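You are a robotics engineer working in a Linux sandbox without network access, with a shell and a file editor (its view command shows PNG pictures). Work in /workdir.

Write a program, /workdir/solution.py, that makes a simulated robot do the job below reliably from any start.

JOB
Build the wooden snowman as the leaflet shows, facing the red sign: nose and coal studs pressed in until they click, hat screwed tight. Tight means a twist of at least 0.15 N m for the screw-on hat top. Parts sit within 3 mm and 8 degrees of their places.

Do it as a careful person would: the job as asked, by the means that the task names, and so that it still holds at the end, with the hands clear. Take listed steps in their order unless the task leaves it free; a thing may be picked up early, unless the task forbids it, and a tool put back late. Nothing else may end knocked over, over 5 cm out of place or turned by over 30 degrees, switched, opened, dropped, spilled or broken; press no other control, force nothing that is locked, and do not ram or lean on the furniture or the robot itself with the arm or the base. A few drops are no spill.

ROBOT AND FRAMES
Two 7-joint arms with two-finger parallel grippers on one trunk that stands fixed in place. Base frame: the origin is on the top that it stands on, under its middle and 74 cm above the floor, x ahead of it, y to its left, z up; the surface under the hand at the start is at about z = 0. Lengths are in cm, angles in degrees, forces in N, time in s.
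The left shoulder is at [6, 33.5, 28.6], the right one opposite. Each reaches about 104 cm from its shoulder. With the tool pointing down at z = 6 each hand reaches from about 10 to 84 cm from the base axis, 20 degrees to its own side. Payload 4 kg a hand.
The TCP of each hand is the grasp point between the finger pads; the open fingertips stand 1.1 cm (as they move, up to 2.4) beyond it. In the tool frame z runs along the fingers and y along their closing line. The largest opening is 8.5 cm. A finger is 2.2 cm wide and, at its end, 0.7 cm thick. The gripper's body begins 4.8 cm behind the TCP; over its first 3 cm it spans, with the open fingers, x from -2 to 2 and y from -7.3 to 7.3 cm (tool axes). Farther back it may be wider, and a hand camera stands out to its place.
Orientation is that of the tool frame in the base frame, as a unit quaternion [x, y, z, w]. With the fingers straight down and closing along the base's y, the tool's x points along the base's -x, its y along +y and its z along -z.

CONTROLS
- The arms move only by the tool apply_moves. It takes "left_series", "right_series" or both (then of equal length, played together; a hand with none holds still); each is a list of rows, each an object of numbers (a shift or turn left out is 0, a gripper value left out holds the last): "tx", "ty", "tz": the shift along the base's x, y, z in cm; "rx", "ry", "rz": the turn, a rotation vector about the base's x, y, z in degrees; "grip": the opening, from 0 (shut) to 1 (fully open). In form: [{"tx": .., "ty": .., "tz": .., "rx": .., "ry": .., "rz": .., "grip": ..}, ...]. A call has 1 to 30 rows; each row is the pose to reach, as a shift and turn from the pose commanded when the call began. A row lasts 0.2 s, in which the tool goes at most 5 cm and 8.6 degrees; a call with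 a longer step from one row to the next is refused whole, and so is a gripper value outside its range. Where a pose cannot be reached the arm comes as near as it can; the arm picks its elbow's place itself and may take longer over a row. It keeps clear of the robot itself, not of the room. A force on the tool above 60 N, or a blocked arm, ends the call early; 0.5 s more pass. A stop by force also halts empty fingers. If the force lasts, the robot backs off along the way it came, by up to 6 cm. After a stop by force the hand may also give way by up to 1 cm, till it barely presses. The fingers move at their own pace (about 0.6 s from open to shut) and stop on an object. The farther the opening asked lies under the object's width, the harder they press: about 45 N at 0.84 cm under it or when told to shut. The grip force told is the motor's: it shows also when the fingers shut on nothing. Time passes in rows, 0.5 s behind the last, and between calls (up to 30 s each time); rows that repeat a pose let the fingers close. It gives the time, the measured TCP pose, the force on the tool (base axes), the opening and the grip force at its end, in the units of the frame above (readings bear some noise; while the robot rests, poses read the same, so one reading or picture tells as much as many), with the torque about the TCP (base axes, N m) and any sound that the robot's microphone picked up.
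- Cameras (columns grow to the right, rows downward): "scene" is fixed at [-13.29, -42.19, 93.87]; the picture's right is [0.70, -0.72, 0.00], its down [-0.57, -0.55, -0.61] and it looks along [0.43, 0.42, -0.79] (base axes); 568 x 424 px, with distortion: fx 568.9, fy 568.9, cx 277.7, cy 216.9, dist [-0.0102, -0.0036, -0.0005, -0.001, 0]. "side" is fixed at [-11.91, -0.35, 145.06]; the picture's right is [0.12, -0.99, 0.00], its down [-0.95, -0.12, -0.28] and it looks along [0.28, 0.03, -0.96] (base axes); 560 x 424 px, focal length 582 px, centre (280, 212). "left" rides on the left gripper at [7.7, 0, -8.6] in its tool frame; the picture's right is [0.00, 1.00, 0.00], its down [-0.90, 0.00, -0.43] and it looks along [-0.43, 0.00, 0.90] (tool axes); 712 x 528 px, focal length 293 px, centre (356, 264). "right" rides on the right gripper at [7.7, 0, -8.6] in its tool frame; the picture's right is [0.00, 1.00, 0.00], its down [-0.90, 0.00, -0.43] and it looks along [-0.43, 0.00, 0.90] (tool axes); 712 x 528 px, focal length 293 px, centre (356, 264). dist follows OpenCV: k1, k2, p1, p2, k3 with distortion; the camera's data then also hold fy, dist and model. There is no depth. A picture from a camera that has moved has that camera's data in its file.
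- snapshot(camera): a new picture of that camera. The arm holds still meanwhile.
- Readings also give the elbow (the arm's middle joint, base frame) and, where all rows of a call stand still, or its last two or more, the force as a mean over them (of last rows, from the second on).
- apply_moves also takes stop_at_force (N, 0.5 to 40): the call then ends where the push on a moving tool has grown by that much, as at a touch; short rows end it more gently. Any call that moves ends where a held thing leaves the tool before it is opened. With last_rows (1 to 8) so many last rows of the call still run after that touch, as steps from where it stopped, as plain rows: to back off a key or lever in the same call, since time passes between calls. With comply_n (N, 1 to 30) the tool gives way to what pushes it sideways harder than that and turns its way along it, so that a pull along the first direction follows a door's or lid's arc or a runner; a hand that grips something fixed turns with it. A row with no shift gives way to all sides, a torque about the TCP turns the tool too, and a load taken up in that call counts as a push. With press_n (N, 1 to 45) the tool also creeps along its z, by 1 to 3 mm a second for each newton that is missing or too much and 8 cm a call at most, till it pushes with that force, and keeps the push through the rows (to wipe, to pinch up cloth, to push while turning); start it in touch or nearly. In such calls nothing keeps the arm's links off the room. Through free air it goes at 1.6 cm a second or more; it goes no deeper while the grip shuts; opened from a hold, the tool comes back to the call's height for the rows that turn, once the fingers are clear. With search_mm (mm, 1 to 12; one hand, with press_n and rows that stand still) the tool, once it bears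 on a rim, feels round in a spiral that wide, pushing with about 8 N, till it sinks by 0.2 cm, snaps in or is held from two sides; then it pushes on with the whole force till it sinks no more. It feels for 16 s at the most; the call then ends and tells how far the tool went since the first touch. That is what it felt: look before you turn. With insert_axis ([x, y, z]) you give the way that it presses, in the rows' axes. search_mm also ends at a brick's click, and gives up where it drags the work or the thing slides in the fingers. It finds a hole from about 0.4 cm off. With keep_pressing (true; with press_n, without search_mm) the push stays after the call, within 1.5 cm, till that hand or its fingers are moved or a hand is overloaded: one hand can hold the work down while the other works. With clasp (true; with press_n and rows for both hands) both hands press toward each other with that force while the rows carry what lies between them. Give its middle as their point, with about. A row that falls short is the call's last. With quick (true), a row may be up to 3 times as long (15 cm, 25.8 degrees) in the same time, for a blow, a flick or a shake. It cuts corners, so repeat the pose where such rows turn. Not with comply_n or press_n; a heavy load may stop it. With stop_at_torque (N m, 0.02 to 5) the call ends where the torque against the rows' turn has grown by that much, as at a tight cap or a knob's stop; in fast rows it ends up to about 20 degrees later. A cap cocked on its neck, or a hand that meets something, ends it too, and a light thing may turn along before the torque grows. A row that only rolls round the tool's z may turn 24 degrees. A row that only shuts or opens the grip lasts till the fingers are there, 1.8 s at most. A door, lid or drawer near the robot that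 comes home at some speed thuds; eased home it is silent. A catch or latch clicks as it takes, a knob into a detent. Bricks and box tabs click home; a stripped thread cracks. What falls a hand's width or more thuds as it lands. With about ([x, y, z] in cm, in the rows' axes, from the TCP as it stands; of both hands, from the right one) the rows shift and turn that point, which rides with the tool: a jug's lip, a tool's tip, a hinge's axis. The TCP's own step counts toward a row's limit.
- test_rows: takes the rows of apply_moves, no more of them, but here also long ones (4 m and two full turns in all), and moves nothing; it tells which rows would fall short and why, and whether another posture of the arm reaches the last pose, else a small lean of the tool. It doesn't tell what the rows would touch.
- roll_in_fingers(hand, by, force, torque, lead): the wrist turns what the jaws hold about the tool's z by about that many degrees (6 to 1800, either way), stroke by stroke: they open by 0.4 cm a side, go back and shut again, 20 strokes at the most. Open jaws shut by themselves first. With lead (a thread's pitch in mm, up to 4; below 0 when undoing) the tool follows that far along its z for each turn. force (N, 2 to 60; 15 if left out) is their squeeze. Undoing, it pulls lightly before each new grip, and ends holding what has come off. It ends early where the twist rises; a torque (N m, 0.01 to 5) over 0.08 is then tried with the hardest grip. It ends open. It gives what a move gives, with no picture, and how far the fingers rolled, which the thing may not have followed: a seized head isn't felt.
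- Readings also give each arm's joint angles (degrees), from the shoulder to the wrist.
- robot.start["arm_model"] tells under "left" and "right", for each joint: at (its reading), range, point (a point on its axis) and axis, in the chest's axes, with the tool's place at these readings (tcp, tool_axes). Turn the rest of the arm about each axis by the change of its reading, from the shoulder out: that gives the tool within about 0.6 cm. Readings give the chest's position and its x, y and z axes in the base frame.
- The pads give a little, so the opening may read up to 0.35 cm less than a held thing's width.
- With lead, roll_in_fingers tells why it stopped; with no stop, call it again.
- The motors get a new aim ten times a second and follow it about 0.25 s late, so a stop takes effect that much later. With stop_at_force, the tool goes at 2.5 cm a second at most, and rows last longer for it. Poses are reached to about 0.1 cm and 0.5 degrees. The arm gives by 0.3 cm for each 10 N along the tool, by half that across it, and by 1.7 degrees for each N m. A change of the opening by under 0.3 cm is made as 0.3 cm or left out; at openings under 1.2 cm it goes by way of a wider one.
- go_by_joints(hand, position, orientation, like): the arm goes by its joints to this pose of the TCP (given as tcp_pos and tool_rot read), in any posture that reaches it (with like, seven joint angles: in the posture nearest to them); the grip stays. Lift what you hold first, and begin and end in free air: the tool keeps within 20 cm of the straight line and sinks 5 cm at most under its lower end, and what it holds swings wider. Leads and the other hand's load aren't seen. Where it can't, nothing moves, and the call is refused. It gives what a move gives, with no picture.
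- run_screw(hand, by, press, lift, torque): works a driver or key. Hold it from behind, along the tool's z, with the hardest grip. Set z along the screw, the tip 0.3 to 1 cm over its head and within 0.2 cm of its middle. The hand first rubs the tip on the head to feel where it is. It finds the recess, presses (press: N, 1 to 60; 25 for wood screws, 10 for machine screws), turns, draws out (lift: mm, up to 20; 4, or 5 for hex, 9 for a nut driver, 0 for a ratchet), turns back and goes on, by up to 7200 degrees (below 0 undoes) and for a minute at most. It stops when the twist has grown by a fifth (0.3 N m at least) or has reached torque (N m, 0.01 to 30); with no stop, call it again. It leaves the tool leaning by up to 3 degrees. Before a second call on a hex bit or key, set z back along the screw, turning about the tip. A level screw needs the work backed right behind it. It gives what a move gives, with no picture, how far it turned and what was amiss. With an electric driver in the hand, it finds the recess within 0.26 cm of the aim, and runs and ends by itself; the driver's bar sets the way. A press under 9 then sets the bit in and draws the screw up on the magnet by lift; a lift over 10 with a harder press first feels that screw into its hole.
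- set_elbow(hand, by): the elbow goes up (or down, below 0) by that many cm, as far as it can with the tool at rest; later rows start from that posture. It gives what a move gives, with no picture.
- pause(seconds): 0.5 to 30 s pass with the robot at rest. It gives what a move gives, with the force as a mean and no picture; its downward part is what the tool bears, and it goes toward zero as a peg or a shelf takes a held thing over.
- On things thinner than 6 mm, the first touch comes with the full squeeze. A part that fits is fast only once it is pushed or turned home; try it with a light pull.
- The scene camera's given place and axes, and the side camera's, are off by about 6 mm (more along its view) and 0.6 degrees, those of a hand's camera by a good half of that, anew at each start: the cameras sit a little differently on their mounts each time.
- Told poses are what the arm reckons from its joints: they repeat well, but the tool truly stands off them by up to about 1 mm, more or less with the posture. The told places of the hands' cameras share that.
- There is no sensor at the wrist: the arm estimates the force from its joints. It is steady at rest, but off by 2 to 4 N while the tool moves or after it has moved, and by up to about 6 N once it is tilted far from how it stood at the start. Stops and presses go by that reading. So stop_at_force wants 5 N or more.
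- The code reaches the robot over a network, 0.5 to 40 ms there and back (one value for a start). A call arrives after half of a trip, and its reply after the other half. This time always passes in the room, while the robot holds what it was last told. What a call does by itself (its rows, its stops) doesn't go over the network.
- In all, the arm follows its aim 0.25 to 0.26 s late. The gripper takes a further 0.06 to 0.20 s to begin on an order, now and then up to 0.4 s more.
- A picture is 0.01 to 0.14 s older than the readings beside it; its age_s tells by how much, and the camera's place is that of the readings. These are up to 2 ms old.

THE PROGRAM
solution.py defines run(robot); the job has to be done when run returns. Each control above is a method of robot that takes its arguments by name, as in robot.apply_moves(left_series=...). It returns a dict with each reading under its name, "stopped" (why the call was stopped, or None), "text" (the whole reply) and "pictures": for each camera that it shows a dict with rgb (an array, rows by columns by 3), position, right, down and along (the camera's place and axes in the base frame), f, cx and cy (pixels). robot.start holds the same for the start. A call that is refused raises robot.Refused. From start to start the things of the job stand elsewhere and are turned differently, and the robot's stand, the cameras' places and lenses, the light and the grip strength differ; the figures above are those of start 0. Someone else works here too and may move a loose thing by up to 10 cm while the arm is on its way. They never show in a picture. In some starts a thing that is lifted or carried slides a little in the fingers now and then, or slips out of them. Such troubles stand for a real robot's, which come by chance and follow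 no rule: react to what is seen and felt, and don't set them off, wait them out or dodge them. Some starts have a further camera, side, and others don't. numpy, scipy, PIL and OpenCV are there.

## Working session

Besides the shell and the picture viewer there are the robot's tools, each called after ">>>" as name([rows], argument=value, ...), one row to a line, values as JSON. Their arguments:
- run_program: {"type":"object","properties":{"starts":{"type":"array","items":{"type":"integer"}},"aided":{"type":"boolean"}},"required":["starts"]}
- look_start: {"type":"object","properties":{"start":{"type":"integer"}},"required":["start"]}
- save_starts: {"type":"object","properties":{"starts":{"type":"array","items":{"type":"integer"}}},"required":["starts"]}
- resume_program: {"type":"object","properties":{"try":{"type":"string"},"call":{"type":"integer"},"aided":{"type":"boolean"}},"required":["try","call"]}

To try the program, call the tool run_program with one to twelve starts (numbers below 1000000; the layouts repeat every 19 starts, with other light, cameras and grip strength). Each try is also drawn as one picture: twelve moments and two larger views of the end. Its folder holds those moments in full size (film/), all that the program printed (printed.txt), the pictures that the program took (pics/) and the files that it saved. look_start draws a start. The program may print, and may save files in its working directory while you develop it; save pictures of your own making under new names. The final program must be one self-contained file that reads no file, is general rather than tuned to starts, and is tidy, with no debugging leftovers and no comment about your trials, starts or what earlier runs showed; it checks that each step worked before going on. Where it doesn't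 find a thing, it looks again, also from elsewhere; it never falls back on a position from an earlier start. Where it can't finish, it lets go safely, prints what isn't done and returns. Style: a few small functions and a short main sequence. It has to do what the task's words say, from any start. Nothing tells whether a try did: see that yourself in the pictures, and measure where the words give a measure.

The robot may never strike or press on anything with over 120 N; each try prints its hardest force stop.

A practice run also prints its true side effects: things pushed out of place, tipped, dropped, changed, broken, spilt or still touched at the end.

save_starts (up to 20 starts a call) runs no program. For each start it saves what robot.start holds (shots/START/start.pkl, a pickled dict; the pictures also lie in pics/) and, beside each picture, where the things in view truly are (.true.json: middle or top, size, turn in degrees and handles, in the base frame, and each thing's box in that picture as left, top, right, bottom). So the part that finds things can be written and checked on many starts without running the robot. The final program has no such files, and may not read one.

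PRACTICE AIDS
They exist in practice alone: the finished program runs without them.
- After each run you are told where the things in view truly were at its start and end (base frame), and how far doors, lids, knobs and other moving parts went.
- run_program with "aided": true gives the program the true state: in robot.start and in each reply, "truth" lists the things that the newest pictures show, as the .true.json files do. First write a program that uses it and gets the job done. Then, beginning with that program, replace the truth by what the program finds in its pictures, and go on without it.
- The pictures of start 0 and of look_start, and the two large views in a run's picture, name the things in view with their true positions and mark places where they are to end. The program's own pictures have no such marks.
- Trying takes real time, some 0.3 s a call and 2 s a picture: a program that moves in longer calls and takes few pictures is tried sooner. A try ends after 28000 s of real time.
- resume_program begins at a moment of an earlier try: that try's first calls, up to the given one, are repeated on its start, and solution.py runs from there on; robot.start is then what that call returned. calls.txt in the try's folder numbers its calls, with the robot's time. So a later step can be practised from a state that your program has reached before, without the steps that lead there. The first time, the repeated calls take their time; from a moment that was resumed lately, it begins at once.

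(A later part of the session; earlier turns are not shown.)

```bash
cd /workdir/src; cat f_1look.py f_2find.py
```

```text
# ---------------------------------------------------------------- how things look

Piece = namedtuple('Piece', 'colour points facing', defaults=[None])
Patch = namedtuple('Patch', 'far thing piece pixels', defaults=[None])
MOUNT = shift(CAMERA) @ turn(Y, -25.5) @ turn(Z, 90)
BEAD = np.vstack([ring(np.cos(up), np.sin(up), 8) for up in np.linspace(-1.3, 1.3, 5)])

# Each colour against the table's: mean and spread of log(red / green), log(blue / green) and log(green).
COLOURS = dict(
    table=((0, 0, -.05), (.04, .035, .28)),
    white=((.2, .09, .15), (.045, .06, .22)),
    grey=((.19, .11, -.5), (.05, .06, .2)),
    black=((.09, .06, -1.22), (.1, .08, .32)),
    red=((1.15, .15, -1), (.38, .07, .55)),
    orange=((.76, -.48, -.35), (.1, .18, .3)),
    wood=((.39, -.2, -.15), (.06, .07, .38)),
    brown=((.47, -.33, -1.1), (.12, .12, .28)),
    bark=((.43, -.11, -.75), (.06, .045, .18)),
    straw=((.37, -.53, -.4), (.07, .13, .3)),
    fir=((-.38, -.27, -.55), (.14, .07, .28)))
# No edge shows against the same colour, but wood on wood has one, and black on the fingers has none.
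MERGES = dict(wood=(), black=('black', 'limb'))


def block(*sides):
    return np.array(np.meshgrid(*sides), float).reshape(len(sides), -1).T


def turned(colour, *profile):
    return Piece(colour, np.vstack([ring(r, z, int(20 + 5 * r)) for z, r in np.reshape(profile, (-1, 2))]))


def spot(pose, radius):
    return Piece('hole', apply(pose, ring(radius, 0, 16)), pose[:3, 2])


def shapes():
    """The convex pieces of each thing, with the marks that are on them."""
    shape = {name: [turned(*piece) for piece in pieces] for name, pieces in PROFILES.items()}
    shape['board'] = [Piece('wood', block((-10.5, 10.5), (-5.2, 5.2), (0, PLATE)))]
    shape['leaflet'] = [Piece('white', apply(LEAFLET, block((-21, 21), (-14.85, 14.85), 0)))]
    shape['stand'] += [Piece('red', block((4.16, 5.84), (-3.04, 3.04), PLATE), Z)]
    shape['stand'] += [spot(shift(*SEATS[name].pose[:2, 3], PLATE - .05), .33) for name in ('broom', 'tree')]
    for ball, (_, height) in BALLS.items():
        shape[ball] += [spot(socket(ball) @ shift(-.09 * Z), .33)]
        shape[ball] += [spot(end @ shift(-.16 * Z), .47) for end in (shift(height * Z), turn(Y, 180))]
    shape['middle'] += [spot(socket('middle', yaw, 35) @ shift(-.09 * Z), .33) for yaw in (90, -90)]
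    shape['head'] += [spot(socket('head', yaw, 24), .2) for yaw in (24, -24)]
    return shape


SHAPES = shapes()


def balanced(rgb, table):
    """The picture in shares of the table's colour, and that colour; the old one where little table shows."""
    pixels = rgb[::4, ::4].reshape(-1, 3) + 1.0
    red, green, blue = pixels.T
    cloth = pixels[(abs(red / green - 0.8) < 0.11) & (abs(blue / green - 0.84) < 0.1) & (green > 70)]
    if len(cloth) > 1000:
        table = np.median(cloth[cloth[:, 1] >= np.median(cloth[:, 1])], axis=0)
    return cv2.GaussianBlur((rgb / table).astype(np.float32), (0, 0), 0.6), table


def likeness(image, glare):
    """How surely (0 to 255) each pixel has each colour; in a glare it may be redder than it looks.

    Shaded white and glossy black look grey, brown in the light looks like bark, and a hole is a dark dip.
    """
    red, green, blue = np.moveaxis(np.log(image + 0.08), -1, 0)
    odds = {}
    for name, (mean, spread) in COLOURS.items():
        tones = np.where(glare, np.maximum(red - green, mean[0]), red - green), blue - green, green
        misfit = sum(((tone - m) / s) ** 2 for tone, m, s in zip(tones, mean, spread))
        odds[name] = (1 + misfit / 6) ** -4.5 / np.float32(np.prod(spread))
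    total = sum(odds.values()) + 0.05
    like = {name: odds[name] / total for name in odds}
    dip = cv2.morphologyEx(green, cv2.MORPH_BLACKHAT, np.ones((27, 27)))
    like.update(white=like['white'] + 0.7 * like['grey'], black=like['black'] + 0.7 * (like['grey'] + like['brown']),
                steel=like['white'] + like['grey'] + like['black'], orange=like['orange'] + like['brown'],
                wood=like['wood'] + like['brown'] + like['bark'] + like['straw'], brown=like['brown'] + like['bark'],
                hole=np.clip(2 * dip - 0.4, 0, 1))
    return {name: (255 * share).round().astype(np.uint8) for name, share in like.items()}


def sample(image, pixels):
    """An image's values at places given as (column, row)."""
    flat = np.reshape(pixels, (-1, 2)).astype(np.float32)
    rows = np.resize(flat, (len(flat) // 512 + 1, 512, 2))
    values = cv2.remap(image, rows, None, cv2.INTER_NEAREST if image.dtype == np.int16 else cv2.INTER_LINEAR)
    return values.reshape(-1, *image.shape[2:])[:len(flat)].reshape(np.shape(pixels)[:-1] + image.shape[2:])


def sunk(cell, thing):
    """The height on a thing's axis up to which its rod or peg is hidden in other things."""
    if thing.name == 'stand':
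        return max((SEATS[name].pose[2, 3] + length(name) for name, part in cell.things.items()
                    if part.base is thing and name in ON_ROD), default=0)
    if thing.base and thing.name not in ON_ROD and SEATS[thing.name].base in cell.things:
        offset = (inv(cell.seat(thing.name)) @ thing.pose)[:3, 3]
        return (SEATS[thing.name].depth - offset[2]) * (norm(offset[:2]) < 0.6)
    on_board = thing.base is None and kind(thing.name) in ON_BOARD and thing.pose[2, 2] > 0.9
    return PLATE - thing.pose[2, 3] if on_board else 0


def layers_of(cell, thing, eye):
    """A thing's pieces where they are, with their distances; wide flat ones count as behind all else."""
    pose, floor, layers = thing.pose, sunk(cell, thing), []
    for colour, points, facing in SHAPES[kind(thing.name)]:
        if facing is not None:
            if unit(eye - apply(pose, points[0])) @ pose[:3, :3] @ facing > 0.35 and cell.eyes.roll_doubt(thing) < 15:
                layers.append(Patch(layers[0].far - 0.001, thing, Piece(colour, apply(pose, points), facing)))
            continue
        wide = np.ptp(points[:, 0]) > 12
        if wide or points[:, 2].max() > floor:
            points = apply(pose, points if wide else np.maximum(points, [-np.inf, -np.inf, floor]))
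            layers.append(Patch(norm(points.mean(0) - eye) + 100 * wide, thing, Piece(colour, points)))
    return layers


class Picture:
    """What a hand's camera saw, and where the robot's limbs were then."""

    def __init__(self, cell, arm, lens):
        shot = cell.robot.snapshot(camera=arm.hand)['pictures'][arm.hand]
        self.arm, self.lens, self.joints = arm, lens, {each: each.joints for each in cell.arms}
        self.tool = pose_of(shot['position'], np.transpose([shot['right'], shot['down'], shot['along']])) @ inv(MOUNT)
        self.focus, self.centre = shot['f'], np.array([shot['cx'], shot['cy']]) - 0.5
        self.image, lens.table = balanced(shot['rgb'], lens.table)
        self.like = likeness(self.image, shot['rgb'][..., 0] >= 250)
        arm.bias = shift(self.tool[:3, 3] - arm.reading[:3, 3])
        self.limbs = [sphere[:3] + sphere[3] * BEAD for sphere in TRUNK]
        for each in cell.arms:
            _, elbow, wrist = forward(each.hand, each.joints)
            self.limbs += [apply(each.pose, box[:3] + block(*[(-half, half) for half in box[3:6] + box[6]]))
                           for box in hand_boxes(each.width)[:9 if each is arm else None]]
            places = np.r_[np.linspace(shoulder(each.hand), elbow, 8), np.linspace(elbow, wrist, 6)]
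            self.limbs += [place + 5.5 * BEAD for place in places]
        self.draw(cell)

    def project(self, points):
        """Pixels and depths."""
        local = apply(inv(self.camera), points)
        return local[..., :2] / np.maximum(local[..., 2:], 0.3) * self.focus + self.centre, local[..., 2]

    def within(self, pixels, depths):
        return (abs(pixels - self.centre) < self.centre - 4).all(-1) & (depths > 7)

    def in_front(self, points):
        """A convex piece without what lies behind the camera."""
        depths = (points - self.eye) @ self.camera[:3, 2] - 1.5
        front = depths > 0
        shares = depths[front, None, None] / (depths[front, None, None] - depths[~front, None])
        return np.r_[points[front], (points[front, None] + shares * (points[~front] - points[front, None])).reshape(-1, 3)]

    def draw(self, cell):
        """Lists the known pieces from back to front, and works out which of them each pixel should show."""
        self.camera = self.tool @ self.arm.local @ self.lens.local
        self.eye = self.camera[:3, 3]
        layers = [Patch(norm(points.mean(0) - self.eye), None, Piece('limb', points)) for points in self.limbs]
        layers += [layer for thing in cell.things.values() for layer in layers_of(cell, thing, self.eye)]
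        self.patches, self.shown = [Patch(np.inf, None, Piece('table', None))], np.zeros(self.image.shape[:2], np.int16)
        for layer in sorted(layers, key=lambda layer: -layer.far):
            piece = layer.piece._replace(points=self.in_front(layer.piece.points))
            pixels = self.project(piece.points)[0]
            if len(pixels) and (pixels.max(0) > 0).all() and (pixels.min(0) < 2 * self.centre).all():
                outline = cv2.convexHull(np.clip(pixels, -9000, 9000).round().astype(np.int32))
                cv2.fillConvexPoly(self.shown, outline, len(self.patches))
                if layer.thing is None:
                    cv2.polylines(self.shown, [outline], True, len(self.patches), 5)
                self.patches.append(layer._replace(piece=piece, pixels=pixels))

    def explained(self, colour):
        """Which patches have that colour, or any colour."""
        return np.array([False] + [patch.piece.colour in (colour, 'limb') for patch in self.patches[1:]])

    def evidence(self, colour, points):
        """How much of a colour shows at these points, and whether that tells anything about something new there."""
        pixels, depths = self.project(points)
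        far = np.array([0 if patch.thing and patch.thing.name == 'leaflet' else patch.far for patch in self.patches])
        far[self.explained(colour)] = 0
        plain = far[sample(self.shown, pixels)] > norm(points - self.eye, axis=-1)
        return sample(self.like[colour], pixels) / 255, plain & self.within(pixels, depths)

    def showing(self, thing, points):
        """The pixels of these points, and whether that thing (None: the table) should show there."""
        pixels, depths = self.project(points)
        own = np.array([patch.thing is thing and patch.piece.colour != 'limb' for patch in self.patches])
        return pixels, own[sample(self.shown, pixels)] & self.within(pixels, depths)

    def colouring(self, thing, colours=tuple(COLOURS)):
        """Whether enough of a thing should show to judge it, and what shares of that have its colours and the table's."""
        area = whole = own = bare = 1e-9
        for index, patch in enumerate(self.patches):
            if patch.thing is thing and patch.piece.colour in colours:
                there = self.shown == index
                area, whole = area + there.sum(), whole + cv2.contourArea(cv2.convexHull(patch.pixels.astype(np.float32)))
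                own, bare = own + self.like[patch.piece.colour][there].sum(), bare + self.like['table'][there].sum()
        return area > 30 + 0.2 * whole and norm(thing.pose[:3, 3] - self.eye) > 9, own / area / 255, bare / area / 255

    def rim(self, index):
        """Points on a patch's outline that are in plain view, with their pixels and outward directions."""
        patch = self.patches[index]
        loop = cv2.convexHull(patch.pixels.astype(np.float32), returnPoints=False)[:, 0]
        loop = np.r_[loop, loop[0]]
        sides = np.diff(patch.pixels[loop], axis=0)
        gone = np.r_[0, np.cumsum(norm(sides, axis=1))]
        at = np.linspace(0, gone[-1], int(np.clip(gone[-1] / 3, 10, 150)) + 2)[1:-1]
        points = np.transpose([np.interp(at, gone, column) for column in patch.piece.points[loop].T])
        out = unit(sides[np.clip(np.searchsorted(gone, at) - 1, 0, len(sides) - 1)] @ [[0, -1], [1, 0]])
        pixels, depths = self.project(points)
        inner, outer = sample(self.shown, pixels - 1.5 * out), sample(self.shown, pixels + 2.5 * out)
        merging = np.array([other.piece.colour in MERGES.get(patch.piece.colour, [patch.piece.colour])
                            for other in self.patches])
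        clear = (inner == index) & (outer < index) & ~merging[outer] & self.within(pixels, depths)
        return points[clear], pixels[clear], out[clear]

    def edges(self, colour, pixels, out, reach):
        """How far out from each pixel that colour ends, within a reach, and how plain the edge is."""
        steps = np.arange(-reach.max() - 3, reach.max() + 3.1, 0.5)
        line = pixels[:, None] + steps[:, None] * out[:, None]
        image, like, steps = sample(self.image, line), sample(self.like[colour], line) / 255, steps[6:-6]
        slope = norm(image[:, 7:-5] ** 2 - image[:, 5:-7] ** 2, axis=-1)
        contrast = norm(np.sqrt(image[:, 8:-4] + 0.05) - np.sqrt(image[:, 4:-8] + 0.05), axis=-1)
        ends = (like[:, :-12] + like[:, 2:-10] - like[:, 10:-2] - like[:, 12:]) / 2
        peak = np.pad((slope[:, 1:-1] >= slope[:, :-2]) & (slope[:, 1:-1] >= slope[:, 2:]), ((0, 0), (1, 1)))
        plain = peak * np.minimum(contrast / 0.2, 1) * np.clip(ends + 0.35, 0, 1)
        best = np.argmax(plain * np.exp(-(steps / reach[:, None]) ** 2) * (1 + contrast), axis=1)
        before, top, after = (slope[np.arange(len(best)), np.clip(best + i, 0, len(steps) - 1)] for i in (-1, 0, 1))
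        nudge = np.clip((after - before) / (4 * top - 2 * before - 2 * after + 1e-6), -1, 1)
        return steps[best] + 0.5 * nudge, plain[np.arange(len(best)), best]
# ---------------------------------------------------------------- finding things

COMPASS = ring(1, 0, 12)[:, :2].T
ALONG = np.array([[.17], [.5], [.83]])
Find = namedtuple('Find', 'merit pose base', defaults=[None])
CONVINCING = 2.5


def sketch(name, floor):
    """A thing's rough look above a height on its axis: one piece for each colour, the widest first."""
    shape, pieces = SHAPES[kind(name)], []
    for colour in dict.fromkeys(piece.colour for piece in shape if piece.colour in COLOURS):
        points = np.vstack([piece.points for piece in shape if piece.colour == colour])
        points = points[np.unique(np.argmax(points @ np.r_[BEAD, apply(turn(Z, 22), BEAD)].T, axis=0))]
        pieces.append(Piece(colour, np.maximum(points, [-np.inf, -np.inf, floor])))
    return sorted(pieces, key=lambda piece: -np.ptp(piece.points[:, 0]))


def agreement(pictures, pieces, poses, play):
    """For each pose: how much of its outline has the right colour inside and not outside."""
    seen, right = np.full(len(poses), 1e-6), np.zeros(len(poses))
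    for colour, points, _ in pieces:
        points = carried(poses, points)
        middle = (points.max(1) + points.min(1))[:, None, None] / 2
        for picture in pictures:
            extremes = np.argmax(picture.project(points)[0] @ COMPASS, axis=1)
            corners = np.take_along_axis(points, extremes[..., None], 1)[:, :, None]
            sides, sight = np.roll(corners, -1, 1) - corners, picture.eye - middle
            scale, out = picture.focus / norm(sight, axis=-1), np.cross(unit(sight), sides)
            rim, weight, out = corners + ALONG * sides, norm(out, axis=-1) * scale / len(ALONG), unit(out)
            room = ((corners - middle) * out).sum(-1)
            margin = play * np.minimum(room, 6) + 1.1 / scale
            inner, usable = picture.evidence(colour, rim - np.minimum(margin, room)[..., None] * out)
            outer, also = picture.evidence(colour, rim + margin[..., None] * out)
            weight = weight * usable * also
            seen, right = seen + weight.sum((1, 2)), right + (weight * inner * (1 - outer)).sum((1, 2))
    return (right / seen - 0.25) * seen ** 0.4


def best_guess(judge, guesses, spread, posed):
    """Breeds from the guesses whose poses are judged best, with ever less play."""
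    chance = np.random.default_rng(len(guesses))
    for play in np.geomspace(0.45, 0.05, 11):
        merit = judge(posed(guesses), play)
        order = np.argsort(-merit)
        best = Find(merit[order[0]], posed(guesses[order[:1]])[0])
        guesses = np.tile(guesses[np.resize(order, 16)], (10, 1))
        guesses[16:] += chance.normal(0, 2 * play, guesses[16:].shape) * spread
    return best


def ground(cell, places):
    """The height of what a thing would rest on there."""
    level = np.zeros(len(places))
    if 'stand' in cell.things:
        level[norm(places[:, :2] - cell.things['stand'].pose[:2, 3], axis=1) < DISC] = PLATE
    if 'board' in cell.things:
        level[(abs(apply(inv(cell.things['board'].pose), places)[:, :2]) < [10.5, 5.2]).all(1)] = PLATE
    return level


def blobs(pictures, colour, points, size):
    """The indices of the points where the pictures show that colour, but not all round it."""
    def vote(places):
        like, usable = np.swapaxes([picture.evidence(colour, places) for picture in pictures], 0, 1)
        return (like * usable).sum(0) / (usable.sum(0) + 0.3)
    votes = vote(points)
    likely = np.flatnonzero(votes > 0.3)
    votes = votes[likely] - vote(points[likely, None] + ring(0.9 * size, 0, 6)).mean(1)
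    return likely[np.argsort(-votes)[:min((votes > 0.2).sum(), 100)]]


def openness(pictures, poses):
    """The share of bare table round each pose where nothing known hides it. It is low for a spot on a strange thing."""
    seen = bare = 3
    for picture in pictures:
        pixels, open_table = picture.showing(None, carried(poses, Z[None]) * (X + Y) + ring(2.8, 0, 12))
        seen, bare = seen + open_table.sum(1), bare + (open_table * sample(picture.like['table'], pixels)).sum(1) / 255
    return bare / seen


def resting(cell, pictures, name, tilt):
    """The best pose that the pictures offer for a thing that rests at about that tilt; a long one may lean on an edge."""
    standing_in = kind(name) in ON_BOARD and not tilt
    pieces = sketch(name, SEATS[name].depth if standing_in else 0)
    colour, points, _ = pieces[name == 'brim' and not tilt]
    middle, size = points.mean(0), np.ptp(pieces[0].points[:, 0])

    def posed(guesses):
        return shift(guesses[:, :3]) @ grounded(name, turn(Z, guesses[:, 3]) @ turn(Y, guesses[:, 4]) @ shift(-middle))

    def judge(poses, play):
        return agreement(pictures, pieces, poses, play) * (openness(pictures, poses) if name in PUSH_FITS else 1)

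    step = min(0.3 * size, 3)
    places = block(np.arange(-3, 70, step), np.arange(-62, 62, step), 0)
    places[:, 2] = 0.4 if standing_in else ground(cell, places) * (name in SEATS)
    places = places[blobs(pictures, colour, places + apply(posed(np.array([[0, 0, 0, 0, tilt]]))[0], middle), size)]
    lying = tilt % 180 > 0
    yaws = range(-120, -59, 10) if name == 'leaflet' else range(0, 360, 20) if lying or name not in SEATS else [180]
    slopes = (0, -20, 24) if lying and length(name) > 5 else [0]
    guesses = np.array([[x, y, 0 if slope else z, yaw, tilt + slope] for x, y, z in places for yaw in yaws for slope in slopes])
    if not len(guesses):
        return Find(0, None)
    find = best_guess(judge, guesses, (step / 2, step / 2, 0, 10 * (len(yaws) > 1), 4 * lying), posed)
    if name == 'stand':
        find = best_guess(judge, block(*find.pose[:2, 3], 0, range(0, 360, 5), 0), (.3, .3, 0, 5, 0), posed)
    return find._replace(merit=find.merit * (1.1 if tilt == FALLS.get(kind(name), [0])[0] else 1))


def seated(cell, pictures, name):
    """The best pose that the pictures offer for a part on its rod or in its hole."""
    def posed(guesses):
        return cell.seat(name) @ shift(abs(guesses[:, :1]) * Z) @ turn(X, guesses[:, 1]) @ turn(Y, guesses[:, 2])
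    loose = name not in ON_ROD
    judge = partial(agreement, pictures, sketch(name, loose * SEATS[name].depth))
    find = best_guess(judge, block(np.arange(0, 1, 0.2), 0, 0), [0.15, 5 * loose, 5 * loose], posed)
    return find._replace(merit=1.2 * find.merit, base=cell.things[SEATS[name].base])


def gripped(pictures, part):
    """The best pose in the hand that the pictures offer for a part that has slid between the fingers."""
    def posed(guesses):
        return part.base.pose @ shift(guesses[:, :3]) @ turn(Y, guesses[:, 3]) @ part.local
    judge = partial(agreement, pictures, sketch(part.name, 0))
    find = best_guess(judge, block(range(-5, 6), 0, range(-6, 5), (-30, 0, 30)), (.5, 0, .5, 12), posed)
    return inv(part.base.pose) @ find.pose


def locate(cell, pictures, name, handled):
    finds = [resting(cell, pictures, name, tilt) for tilt in FALLS.get(kind(name), [0])]
    if handled and name in SEATS and SEATS[name].base in cell.things:
        finds.append(seated(cell, pictures, name))
    log('   locate', name, *['%.1f' % f.merit for f in finds])  # DEBUG
    return max(finds, key=lambda find: find.merit)


def darkness(pictures, ball, poses):
    """For each pose of a ball and each of its marks: how plainly a hole shows there; below 0 where none does."""
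    marks = SHAPES[ball.name][1:]
    places = carried(poses, np.array([mark.points.mean(0) for mark in marks]))
    outward, total = np.array([mark.facing for mark in marks]) @ poses[:, :3, :3].swapaxes(1, 2), 0
    for picture in pictures:
        pixels, own = picture.showing(ball, places)
        scale = picture.focus / norm(picture.eye - places[0, 0])
        middle, around = (cv2.GaussianBlur(picture.like['hole'] / np.float32(255), (0, 0), cm * scale) for cm in (0.12, 0.45))
        facing = np.clip(4 * (unit(picture.eye - places) * outward).sum(-1) - 1.2, 0, 1)
        total += own * facing * (sample(middle - around, pixels) - 0.22)
    return total


def orientation(pictures, ball):
    """A ball's pose by its marks, an upright one if in doubt; and whether any other front fits them plainly worse."""
    half, around = BALLS[ball.name][1] / 2 * Z, range(0, 360, 10)
    searches = [(block(range(0, 360, 4), tilt, 0), [2, 0, 0]) for tilt in (0, 180)]
    searches = searches[:1] if ball.base else searches + [(block(around, range(25, 156, 10), around), [5, 5, 5])]

    def posed(guesses):
        first, tilt, last = guesses.T
        return shift(apply(ball.pose, half)) @ turn(Z, first) @ turn(Y, tilt) @ turn(Z, last) @ shift(-half)

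    def best(barred_front):
        def judge(poses, _):
            merit = darkness(pictures, ball, poses).sum(1)
            return merit + (poses[:, 2, 2] > 0.999) * (0.2 * merit + 0.15) - 9 * (poses[:, :3, 0] @ barred_front > 0.85)
        return max((best_guess(judge, *each, posed) for each in searches), key=lambda find: find.merit)

    find = best(np.zeros(3))
    rival = best(find.pose[:3, 0])
    log('   orient', ball.name, '%.2f %.2f' % (find.merit, rival.merit), darkness(pictures, ball, find.pose[None])[0])  # DEBUG
    return find.pose, find.merit > rival.merit + 0.12


def clutter(cell, pictures):
    """Spheres for the wall behind the leaflet, and for places that show neither bare table nor a known thing."""
    places, seen, bare = block(range(14, 71, 2), range(-72, 73, 2), 0), False, False
    for picture in pictures:
        picture.draw(cell)
        pixels, open_table = picture.showing(None, places[:, None] + ring(1.2, 0, 5))
        seen |= open_table.all(1)
        bare |= (open_table * sample(picture.like['table'], pixels)).max(1) > 12
    taken = places[seen & ~bare]
    taken = taken[np.unique(taken // 4, axis=0, return_index=True)[1]]
    wall = apply(cell.things['leaflet'].pose, 18 * Y) if 'leaflet' in cell.things else 48 * X
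    return np.r_[np.c_[taken + 4 * Z, np.full(len(taken), 4)], [[*wall + 1000 * X + 30 * Z, 1000]]]
```

```bash
cd /workdir/src; cat f_3eyes.py c_kit.py e_cell.py
```

```text
# ---------------------------------------------------------------- keeping track of things

THINGS = ('stand', 'board', 'leaflet', *BALLS, 'brim', 'scarf', 'hat', 'tree', 'broom', 'twig1', 'twig2', 'nose',
          'stud1', 'stud2')
PICTURES_NEEDED = dict(stand=2, board=6, leaflet=6)
ROUGHNESS = dict(leaflet=.4, board=.05, broom=.08, twig=.06, scarf=.05, tree=.05, brim=.04)


def point_motion(pose, points):
    """How points that ride on a pose move with its six small shifts and turns."""
    axes = pose[:3, :3].T
    swing = np.radians(np.cross(axes, points[:, None] - pose[:3, 3]))
    return np.concatenate([np.broadcast_to(axes, swing.shape), swing], 1)


def nudged(pose, change):
    return pose @ pose_of(change[:3], Rotation.from_rotvec(change[3:], degrees=True).as_matrix())


class Filter:
    """A Kalman filter over the poses of all things, the cameras' mounts and the arms' errors, fed by outlines."""

    def __init__(self, cell):
        self.cell, self.matches = cell, {name: [] for name in THINGS}
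        self.lenses = {arm: Lens(arm) for arm in cell.arms}
        keys = [*cell.arms, *SIDE, *THINGS]
        self.slots = {key: slice(6 * i, 6 * i + 6) for i, key in enumerate(keys)}
        self.doubt = np.zeros((6 * len(keys), 6 * len(keys)))
        for lens in self.lenses.values():
            self.loosen(lens, lens.pose, (.3, .3, .45, .35, .35, .35))

    def slot(self, node):
        return self.slots[getattr(node, 'name', node)]

    def roll_doubt(self, thing):
        return np.sqrt(abs(np.diag(self.doubt)[self.slot(thing)][5]))

    def reset(self, node):
        self.doubt[self.slot(node)] = self.doubt[:, self.slot(node)] = 0

    def loosen(self, node, frame, spread):
        """Admits that a pose may be off by so many cm and degrees along and about a frame's axes."""
        own = inv(node.pose) @ frame
        spread = np.c_[point_motion(own, np.zeros((1, 3)))[0], np.r_[np.zeros((3, 3)), own[:3, :3].T]].T * spread
        self.doubt[self.slot(node), self.slot(node)] += spread @ spread.T

    def shifts(self, picture, thing, points, out, is_round):
        """How far each point moves outward in the picture with each of the unknowns; a round outline shows no roll."""
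        camera, rows = picture.camera, np.zeros((len(points), len(self.doubt)))
        local = apply(inv(camera), points)
        across = np.c_[out, -(out * local[:, :2]).sum(1) / local[:, 2]] * picture.focus / local[:, 2:] @ camera[:3, :3].T
        links = [(picture.lens, camera, -1), (picture.arm, picture.tool @ picture.arm.local, -1)]
        axis = thing.pose[:3, 2]
        spin = is_round * (point_motion(thing.pose, points)[:, 5] * across).sum(1)
        while thing is not None:
            links.append((thing, thing.pose, 1))
            thing = thing.base
        for node, pose, sign in links:
            motion = np.einsum('nkj,nj->nk', point_motion(pose, points), across)
            rows[:, self.slot(node)] += sign * (motion - np.outer(spin, np.r_[0, 0, 0, axis @ pose[:3, :3]]))
        return rows

    def measure(self, picture, index, change, share):
        """What one patch's edges tell, as normal equations; the patch as a whole may be a little off or swollen."""
        _, thing, piece, _ = picture.patches[index]
        points, pixels, out = picture.rim(index)
        if len(points) < 4:
            return 0
        rows = self.shifts(picture, thing, points, out, piece.facing is None and kind(thing.name) in PROFILES)
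        unsure = (np.sqrt(abs((rows @ self.doubt * rows).sum(1))) + 1) * share
        rough = 0.25 + ROUGHNESS.get(kind(thing.name), 0.02) * picture.focus / norm(points[0] - picture.eye)
        gaps, plain = picture.edges(piece.colour, pixels, out, np.clip(2.5 * unsure + rough, 2, 16))
        trust = plain * (plain > 0.2) / (1 + (gaps / (0.4 + 0.6 * rough + unsure)) ** 2) ** 2
        self.matches[thing.name].extend((plain > 0.2) & (abs(gaps) < 1 + rough))
        full = np.c_[rows, gaps + rows @ change, 0.7 * rough * out, np.full(len(out), rough)] * np.sqrt(trust)[:, None] / 0.6
        full = full.T @ full
        return full[:-3, :-3] - full[:-3, -3:] @ np.linalg.solve(full[-3:, -3:] + np.eye(3), full[-3:, :-3])

    def refine(self, picture, names):
        """Fits the outlines of these things to a picture's edges, and notes which points found their edge."""
        for arm, lens in self.lenses.items():
            if abs(picture.joints[arm] - lens.joints).max() > 12:
                self.reset(arm)
                arm.local, lens.joints = SAME, picture.joints[arm]
                self.loosen(arm, arm.pose, (.07, .07, .07, .1, .1, .1))
        size = len(self.doubt)
        change = np.zeros(size)
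        picture.draw(self.cell)
        for share in (1, .7, .4, .2, .1):
            self.matches.update({name: [] for name in names})
            full = np.zeros((size + 1, size + 1))
            for index, patch in enumerate(picture.patches):
                if patch.thing and patch.thing.name in names:
                    full += self.measure(picture, index, change, share)
            doubt = np.linalg.solve(np.eye(size) + self.doubt @ full[:-1, :-1], self.doubt)
            step, change = doubt @ full[:-1, -1] - change, doubt @ full[:-1, -1]
            for node in (*self.cell.arms, *self.lenses.values(), *self.cell.things.values()):
                node.local = nudged(node.local, step[self.slot(node)])
            picture.draw(self.cell)
        self.doubt = (doubt + doubt.T) / 2

    def fit(self, name):
        """The share of a thing's outline that found its edge in the last picture; 1 if little of it showed."""
        return np.mean(self.matches[name]) if len(self.matches[name]) > 15 else 1


class Lens(Thing):
    """A hand's camera, with the table's colour as it sees it and the posture that the arm's error was found in."""

    def __init__(self, arm):
        super().__init__(arm.hand, arm, MOUNT)
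        self.table, self.joints = np.array([130, 165, 140]), np.full(7, np.inf)


class Eyes(Filter):
    """Finds the things, follows them from picture to picture, and notices when one is gone."""

    def __init__(self, cell):
        super().__init__(cell)
        self.pictures, self.lost, self.riders = [], {}, {}
        self.kit = {name: Thing(name, None, SAME) for name in THINGS}

    def put(self, name, base, local, roll_known=True):
        thing = self.cell.things[name] = self.kit[name]
        thing.base, thing.local = base, local
        self.lost.pop(name, None)
        self.cell.ghosts.pop(name, None)
        self.reset(thing)
        self.unsettle(thing)
        self.loosen(thing, thing.pose, (0, 0, 0, 0, 0, 40 * (name in BALLS and not roll_known)))
        self.cell.things.update({rider: self.kit[rider] for rider in self.riders.pop(name, ())})

    def swap(self, name):
        """Lets a part and its twin change names if both lie loose, and tells whether they did."""
        twins = [thing for thing in self.cell.things.values() if kind(thing.name) == kind(name) and thing.base is None]
        for thing, local in zip(twins, [twin.local for twin in reversed(twins)]):
            self.put(thing.name, None, local, self.roll_doubt(thing) < 15)
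        return len(twins) > 1

    def family(self, name):
        return [name] + [other for other, thing in self.cell.things.items() if thing.rides_on(self.kit[name])]

    def forget(self, name):
        """Notes a thing as lost; the arms still avoid its place. What is on it comes back with it."""
        if name in self.cell.things:
            self.lost[name], self.riders[name] = self.kit[name].pose[:3, 3], self.family(name)[1:]
            self.cell.fastened.discard(name)
            bodies = [self.cell.things.pop(each).body() for each in self.family(name)]
            if not isinstance(self.kit[name].base, Arm):
                self.cell.ghosts[name] = np.vstack(bodies)

    def unsettle(self, thing):
        """Admits that a thing may have moved a little, in the ways that are open to it."""
        pose = thing.pose
        self.loosen(thing, pose, (0, 0, 0, 0, 0, 3 * (thing.name in BALLS or thing.name not in SEATS)))
        if isinstance(thing.base, Arm):
            self.loosen(thing, thing.base.pose @ shift(1.5 * Z), (.2, .02, .2, .5, 2, .5))
        elif thing.base is None:
            lying = abs(pose[2, 2]) < 0.995
            slack = 0.3 if thing.name in SEATS else 0.7
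            self.loosen(thing, shift(pose[:3, 3]), (slack, slack, .15 * lying, 0, 0, 5 * lying))
            self.loosen(thing, pose, (0, 0, 0, 3 * lying, 3 * lying, 0))
        elif thing.name in ON_ROD:
            self.loosen(thing, pose, (.02, .02, .3 * (thing.name == 'hat'), 0, 0, 0))
        elif thing.name not in self.cell.fastened:
            self.loosen(thing, pose @ shift(0.7 * Z), (.02, .02, .2, 2, 2, 0))

    def stir(self, *names):
        """Admits that a touch may have moved the stand and these things."""
        for name, thing in self.cell.things.items():
            if name in ('stand', *names):
                self.unsettle(thing)

    def is_amiss(self, picture, thing, expected):
        """Whether a thing isn't where it is thought to be; one that is expected there has to fit well."""
        (shows, own, bare), fit = picture.colouring(thing), self.fit(thing.name)
        if expected or self.fit(thing.name) < .5 or shows and bare > .5: log('     see', thing.name, '*' * expected, '%d %.2f %.2f' % (shows, own, bare), len(self.matches[thing.name]), '%.2f' % np.mean(self.matches[thing.name] or [0]))  # DEBUG
        pinned = thing.name in ON_ROD[:-1] and self.cell.is_seated(ON_ROD[ON_ROD.index(thing.name) + 1])
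        if pinned or isinstance(thing.base, Arm):
            return not pinned and shows and own < 0.15 and bare > 0.3 and fit < 0.3
        sign_shows, red, _ = picture.colouring(thing, ['red'] * (thing.name == 'stand'))
        unlike = own < (0.25 if fit > 0.8 else 0.35) or fit < 0.3 or sign_shows and red < 0.15
        return shows and (bare > 0.7 or expected and unlike)

    def look(self, arm, *expected):
        """Takes a picture and fits all things to it. What is amiss is sought anew, and raises Trouble."""
        picture = Picture(self.cell, arm, self.lenses[arm])
        self.pictures = self.pictures[-7:] + [picture]
        expected += ('stand',) * any(map(self.cell.is_seated, expected))
        self.refine(picture, ('board', *PARTS))
        unfit = [name for name, thing in self.cell.things.items() if name in PARTS and self.fit(name) < 0.45
                 and (name in expected or norm(thing.pose[:3, 3] - picture.eye) < 35)]
        if unfit:
            log('     refit', *['%s %.2f' % (n, self.fit(n)) for n in unfit])  # DEBUG
            for name in 2 * unfit:
                self.unsettle(self.kit[name])
            self.refine(picture, {each for name in unfit for each in self.family(name)})
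        amiss = [name for name, thing in self.cell.things.items() if self.is_amiss(picture, thing, name in expected)]
        for name in amiss:
            self.forget(name)
            if isinstance(self.kit[name].base, Arm):
                picture.draw(self.cell)
                self.put(name, self.kit[name].base, gripped([picture], self.kit[name]), roll_known=False)
        if amiss:
            self.find(1)
            raise Trouble(f'not where it should be: {", ".join(amiss)}')

    def is_missing(self, name):
        return name not in self.cell.things and not any(name in riders for riders in self.riders.values())

    def find(self, count, enough=CONVINCING):
        """Seeks what is missing in the last so many pictures, the large things first. Mere hints are noted."""
        pictures = self.pictures[-count:]
        for name in [name for name in THINGS if count >= PICTURES_NEEDED.get(name, 1)]:
            missing = list(filter(self.is_missing, BALLS if name in BALLS else [name]))
            for picture in pictures if missing else ():
                picture.draw(self.cell)
            finds = {rival: locate(self.cell, pictures, rival, self.kit[rival].base is not None) for rival in missing}
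            name = max(finds, key=lambda rival: finds[rival].merit, default=None)
            merit, pose, base = finds[name] if name else Find(0, None)
            if merit > enough:
                self.put(name, base, inv(base.pose) @ pose if base else pose, roll_known=False)
                for picture in sorted(pictures, key=lambda picture: norm(picture.eye - pose[:3, 3])):
                    self.refine(picture, self.family(name))
            elif merit > 0.4 * enough and count > 2:
                self.lost[name] = pose[:3, 3]

    def orient(self, ball, count):
        """Finds how a ball is turned from the last so many pictures, and tells whether that is sure."""
        pose, sure = orientation(self.pictures[-count:], ball)
        if ball.base is None:
            pose = grounded(ball.name, pose, ground(self.cell, pose[None, :3, 3])[0])
        self.put(ball.name, ball.base, inv(ball.base.pose) @ pose if ball.base else pose, roll_known=sure)
        self.refine(self.pictures[-1], [ball.name])
        return sure
# ---------------------------------------------------------------- the kit

DISC, ROD, PLATE = 7.08, 18.6, 1.8
PITCH, TIGHT = 1.4, 0.22
BALLS = dict(big=(2.87, 5.4), middle=(2.48, 4.5), head=(2.08, 3.7))


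def ball_profile(radius, height):
    z = radius * np.sin(np.linspace(-1, 1, 17) * np.arcsin(height / 2 / radius))
    return np.c_[z + height / 2, np.sqrt(radius ** 2 - z ** 2)].ravel()


def socket(ball, yaw=0, up=0):
    """A place on a ball's skin, its z pointing out."""
    radius, height = BALLS[ball]
    return shift(0, 0, height / 2) @ turn(Z, yaw) @ turn(Y, 90 - up) @ shift(0, 0, radius)


# The convex pieces of each part: a colour, then height and radius in turn.
PROFILES = dict(
    stand=[('wood', 0, DISC, 1.6, DISC, PLATE, 6.9), ('steel', PLATE, .4, ROD - .15, .38, ROD, .25)],
    scarf=[('red', 0, 1.52, .2, 1.82, .45, 1.89, .7, 1.82, .9, 1.52)],
    brim=[('black', 0, 2.25, .4, 2.25), ('red', .4, 1.26, 1.1, 1.28)],
    hat=[('black', 0, 1.28, 2.4, 1.41)],
    stud=[('wood', 0, .3, 1, .3), ('black', 1, .7, 1.8, .7, 2, .5)],
    nose=[('wood', 0, .3, 1.1, .3), ('orange', 1.1, .62, 1.9, .62, 3.6, .1)],
    tree=[('brown', 0, .3, 2, .3), ('fir', 2, 1.58, 3.4, .8), ('fir', 3.4, 1.15, 4.9, .5), ('fir', 4.9, .8, 7.1, .02)],
    twig=[('brown', 0, .3, 3.9, .3), ('white', 3.9, .58, 4.4, .58), ('fir', 4.4, .55, 4.7, .7, 5.2, .76, 5.7, .7, 6.1, .2)],
    broom=[('wood', 0, .3, 5.3, .3), ('straw', 5.3, .35, 7, .72, 8.8, .87)],
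    **{name: [('white', *ball_profile(*size))] for name, size in BALLS.items()})

# Where a part can be gripped, and at what tilts of the tool from its axis, the better ones first.
Hold = namedtuple('Hold', 'height width depth tilts ledge', defaults=[0])
STEEP = (0, -20, 20, -35, 35, -50, 50, -65, 65)
FLAT = (-80, 80, -100, 100, -120, 120, -140, 140)
HOLDS = dict(
    stand=[Hold(16.5, .8, 1, STEEP[:5])],
    big=[Hold(2.7, 5.7, 1.3, (42, -57, 50, -65, 35, 60, 0) + FLAT)],
    middle=[Hold(2.25, 4.9, 1.3, (42, -57, 50, -65, 35, -48, 60, 0) + FLAT)],
    head=[Hold(1.85, 4.1, 1.2, STEEP + FLAT)],
    scarf=[Hold(.45, 3.75, .35, STEEP + FLAT + (180,))],
    brim=[Hold(.85, 2.55, .35, STEEP, ledge=.37), Hold(.2, 4.5, .5, STEEP + FLAT)],
    hat=[Hold(1.6, 2.8, 1, (0,)), Hold(1.2, 2.8, .8, STEEP[1:] + FLAT)],
    stud=[Hold(2.3, 1.4, .6, (-90, 90)), Hold(1.5, 1.4, .5, (-60, 60, -35, 35, -120, 120, -140, 140))],
    nose=[Hold(2.35, 1.25, .5, (-104, 104)), Hold(1.5, 1.25, .5, (-80, 80, -130, 130, -60, 60))],
    tree=[Hold(2.6, 3.1, .95, STEEP + FLAT[:4])],
    twig=[Hold(5.2, 1.4, .7, STEEP + FLAT[:4]), Hold(.7, .5, .45, FLAT + STEEP[5:])],
    broom=[Hold(7.8, 1.65, .9, STEEP + FLAT[:4]), Hold(.9, .5, .45, FLAT + STEEP[5:])])

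# How far from upright the parts rest on the table, the better way first.
RESTS = dict(stand=(0,), big=(0, 90), middle=(0, 90), head=(0, 90), scarf=(0,), brim=(0, 50), hat=(0, 90),
             stud=(90,), nose=(104,), tree=(0, 108), twig=(85,), broom=(86,))
# How far from upright they may come to lie when they have fallen.
FALLS = dict(scarf=(0, 60), brim=(0, 50, 140, 180), hat=(0, 90), stud=(90, 115, 180), nose=(104, 75, 0), tree=(0, 55, 108),
             twig=(0, 85), broom=(0, 86))

# The leaflet's steps in their order: what each part goes on, where, and how far it slides to get there.
Seat = namedtuple('Seat', 'base pose depth')
SEATS = {name: Seat('stand', shift(0, 0, z), ROD - z)
         for name, z in dict(big=PLATE, middle=7.2, scarf=11.7, head=12.6, brim=16.3, hat=17.4).items()}
ON_ROD, ON_BOARD = tuple(SEATS), ('twig', 'broom')
SEATS.update(
    stud1=Seat('big', socket('big') @ shift(.04, 0, -1.03), 1.03),
    stud2=Seat('middle', socket('middle') @ shift(.04, 0, -1.03), 1.03),
    nose=Seat('head', socket('head') @ shift(.04, 0, -1.03), 1.03),
    broom=Seat('stand', shift(1.5, 5, .4), 1.4),
    tree=Seat('stand', shift(-.6, -5, .6), 1.2),
    twig1=Seat('middle', socket('middle', 90, 35) @ shift(0, 0, -1.4), 1.4),
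    twig2=Seat('middle', socket('middle', -90, 35) @ shift(0, 0, -1.4), 1.4))
PUSH_FITS = ('stud1', 'stud2', 'nose')
FASTENED, PARTS = ('hat', *PUSH_FITS), ('stand', *SEATS)


def kind(name):
    return name.rstrip('12')


def length(name):
    return PROFILES[kind(name)][-1][-2]


def ring(radius, z, count):
    around = np.linspace(0, 2 * np.pi, count, endpoint=False)
    return np.c_[radius * np.cos(around), radius * np.sin(around), np.full(count, z)]


def filling(profile):
    """Spheres that about fill a turned piece."""
    heights, radii = np.reshape(profile, (-1, 2)).T
    size = min(radii.max(), np.ptp(heights) / 2, .9)
    spheres = []
    for z in np.linspace(heights[0] + size, heights[-1] - size, int(np.ptp(heights) / size - .5)):
        radius = np.interp(z, heights, radii)
        spheres.append([0, 0, z, min(radius, 1.1 * size)])
        for r in np.arange(radius - size, .1, -1.4 * size):
            spheres += [[*point, 1.1 * size] for point in ring(r, z, int(5 * r / size) + 4)]
    return np.array(spheres)


def slab(pose, length, width, radius):
    reach = length / 2 - radius, width / 2 - radius
    rows = np.linspace(-reach[1], reach[1], int(width / radius / 1.5) + 1)
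    return placed(pose, np.vstack([chain([-reach[0], y, 0], [reach[0], y, 0], 1.1 * radius, 1.5 * radius) for y in rows]))


LEAFLET = turn(X, 63) @ shift(0, 14.85, 0)
BODIES = {name: np.vstack([filling(piece[1:]) for piece in pieces]) for name, pieces in PROFILES.items()}
BODIES.update({name: np.array([[0, 0, height / 2, radius]]) for name, (radius, height) in BALLS.items()})
BODIES.update(board=slab(shift(0, 0, .9), 21.2, 10.6, .9),
              leaflet=np.vstack([slab(LEAFLET @ shift(0, 0, -1.2), 43.5, 31, 1.5), chain([-16, 13, 5], [16, 13, 5], 6)]))


def lowest(name, pose):
    """The height of a part's lowest point."""
    heights, radii = np.concatenate([piece[1:] for piece in PROFILES.get(kind(name), [(0, 0, 0)])]).reshape(-1, 2).T
    return pose[..., 2, 3] + (heights * pose[..., 2, 2:3] - radii * norm(pose[..., :2, 2:3], axis=-2)).min(-1)


def grounded(name, pose, level=0):
    """A part's pose, raised or lowered so that it rests at that level."""
    return shift(np.multiply.outer(level - lowest(name, pose), Z)) @ pose

# ---------------------------------------------------------------- what is where

UNSEEN = np.vstack([slab(shift(30, 0, 7), 60, 120, 12), chain([66, -40, 14], [66, 60, 14], 14, 8)])


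class Thing:
    """Something on the table (base None), in a hand or on another part."""

    def __init__(self, name, base, local):
        self.name, self.base, self.local = name, base, local

    @property
    def pose(self):
        return self.local if self.base is None else self.base.pose @ self.local

    def body(self):
        return placed(self.pose, BODIES[kind(self.name)])

    def offset(self):
        """Its pose against that which the leaflet asks for."""
        return inv(SEATS[self.name].pose) @ self.local

    def rides_on(self, other):
        return self.base is other or isinstance(self.base, Thing) and self.base.rides_on(other)


class Cell:
    """The arms, the things that have been found, and how far the job has got."""

    def __init__(self, robot):
        self.robot = robot
        self.arms = [Arm(self, hand) for hand in SIDE]
        self.things, self.ghosts, self.clutter, self.site = {}, {}, UNSEEN, None
        self.fastened, self.inspected, self.setbacks = set(), False, Counter()
        self.chance, self.daring = np.random.default_rng(0), 0

    def other(self, arm):
        return self.arms[arm is self.arms[0]]

    def load(self, arm):
        return next((thing for thing in self.things.values() if thing.base is arm), None)

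    def is_busy(self, arm):
        return arm.way_out is not None or self.load(arm) is not None

    def is_seated(self, name):
        return name in self.things and isinstance(self.things[name].base, Thing)

    def seat(self, name):
        return self.things[SEATS[name].base].pose @ SEATS[name].pose

    def obstacles(self, arm, skip=(), planning=False):
        """Spheres that an arm has to keep clear of. Plans count on the other arm being parked unless it is busy."""
        other = self.other(arm)
        postures = [other.joints, *other.course] if self.is_busy(other) or not planning else [parking(other)[1]]
        spheres = [thing.body() for name, thing in self.things.items() if name not in skip and not thing.rides_on(arm)]
        for tool, elbow, wrist in zip(*forward(other.hand, np.array(postures))):
            spheres += [chain(shoulder(other.hand), elbow, 6.5, 4), chain(elbow, wrist, 6, 4),
                        chain(wrist, apply(tool, [0, 0, -12]), 6, 4), placed(tool, HAND_BODY)]
        return np.vstack([TRUNK, self.clutter, *self.ghosts.values(), *spheres])
```

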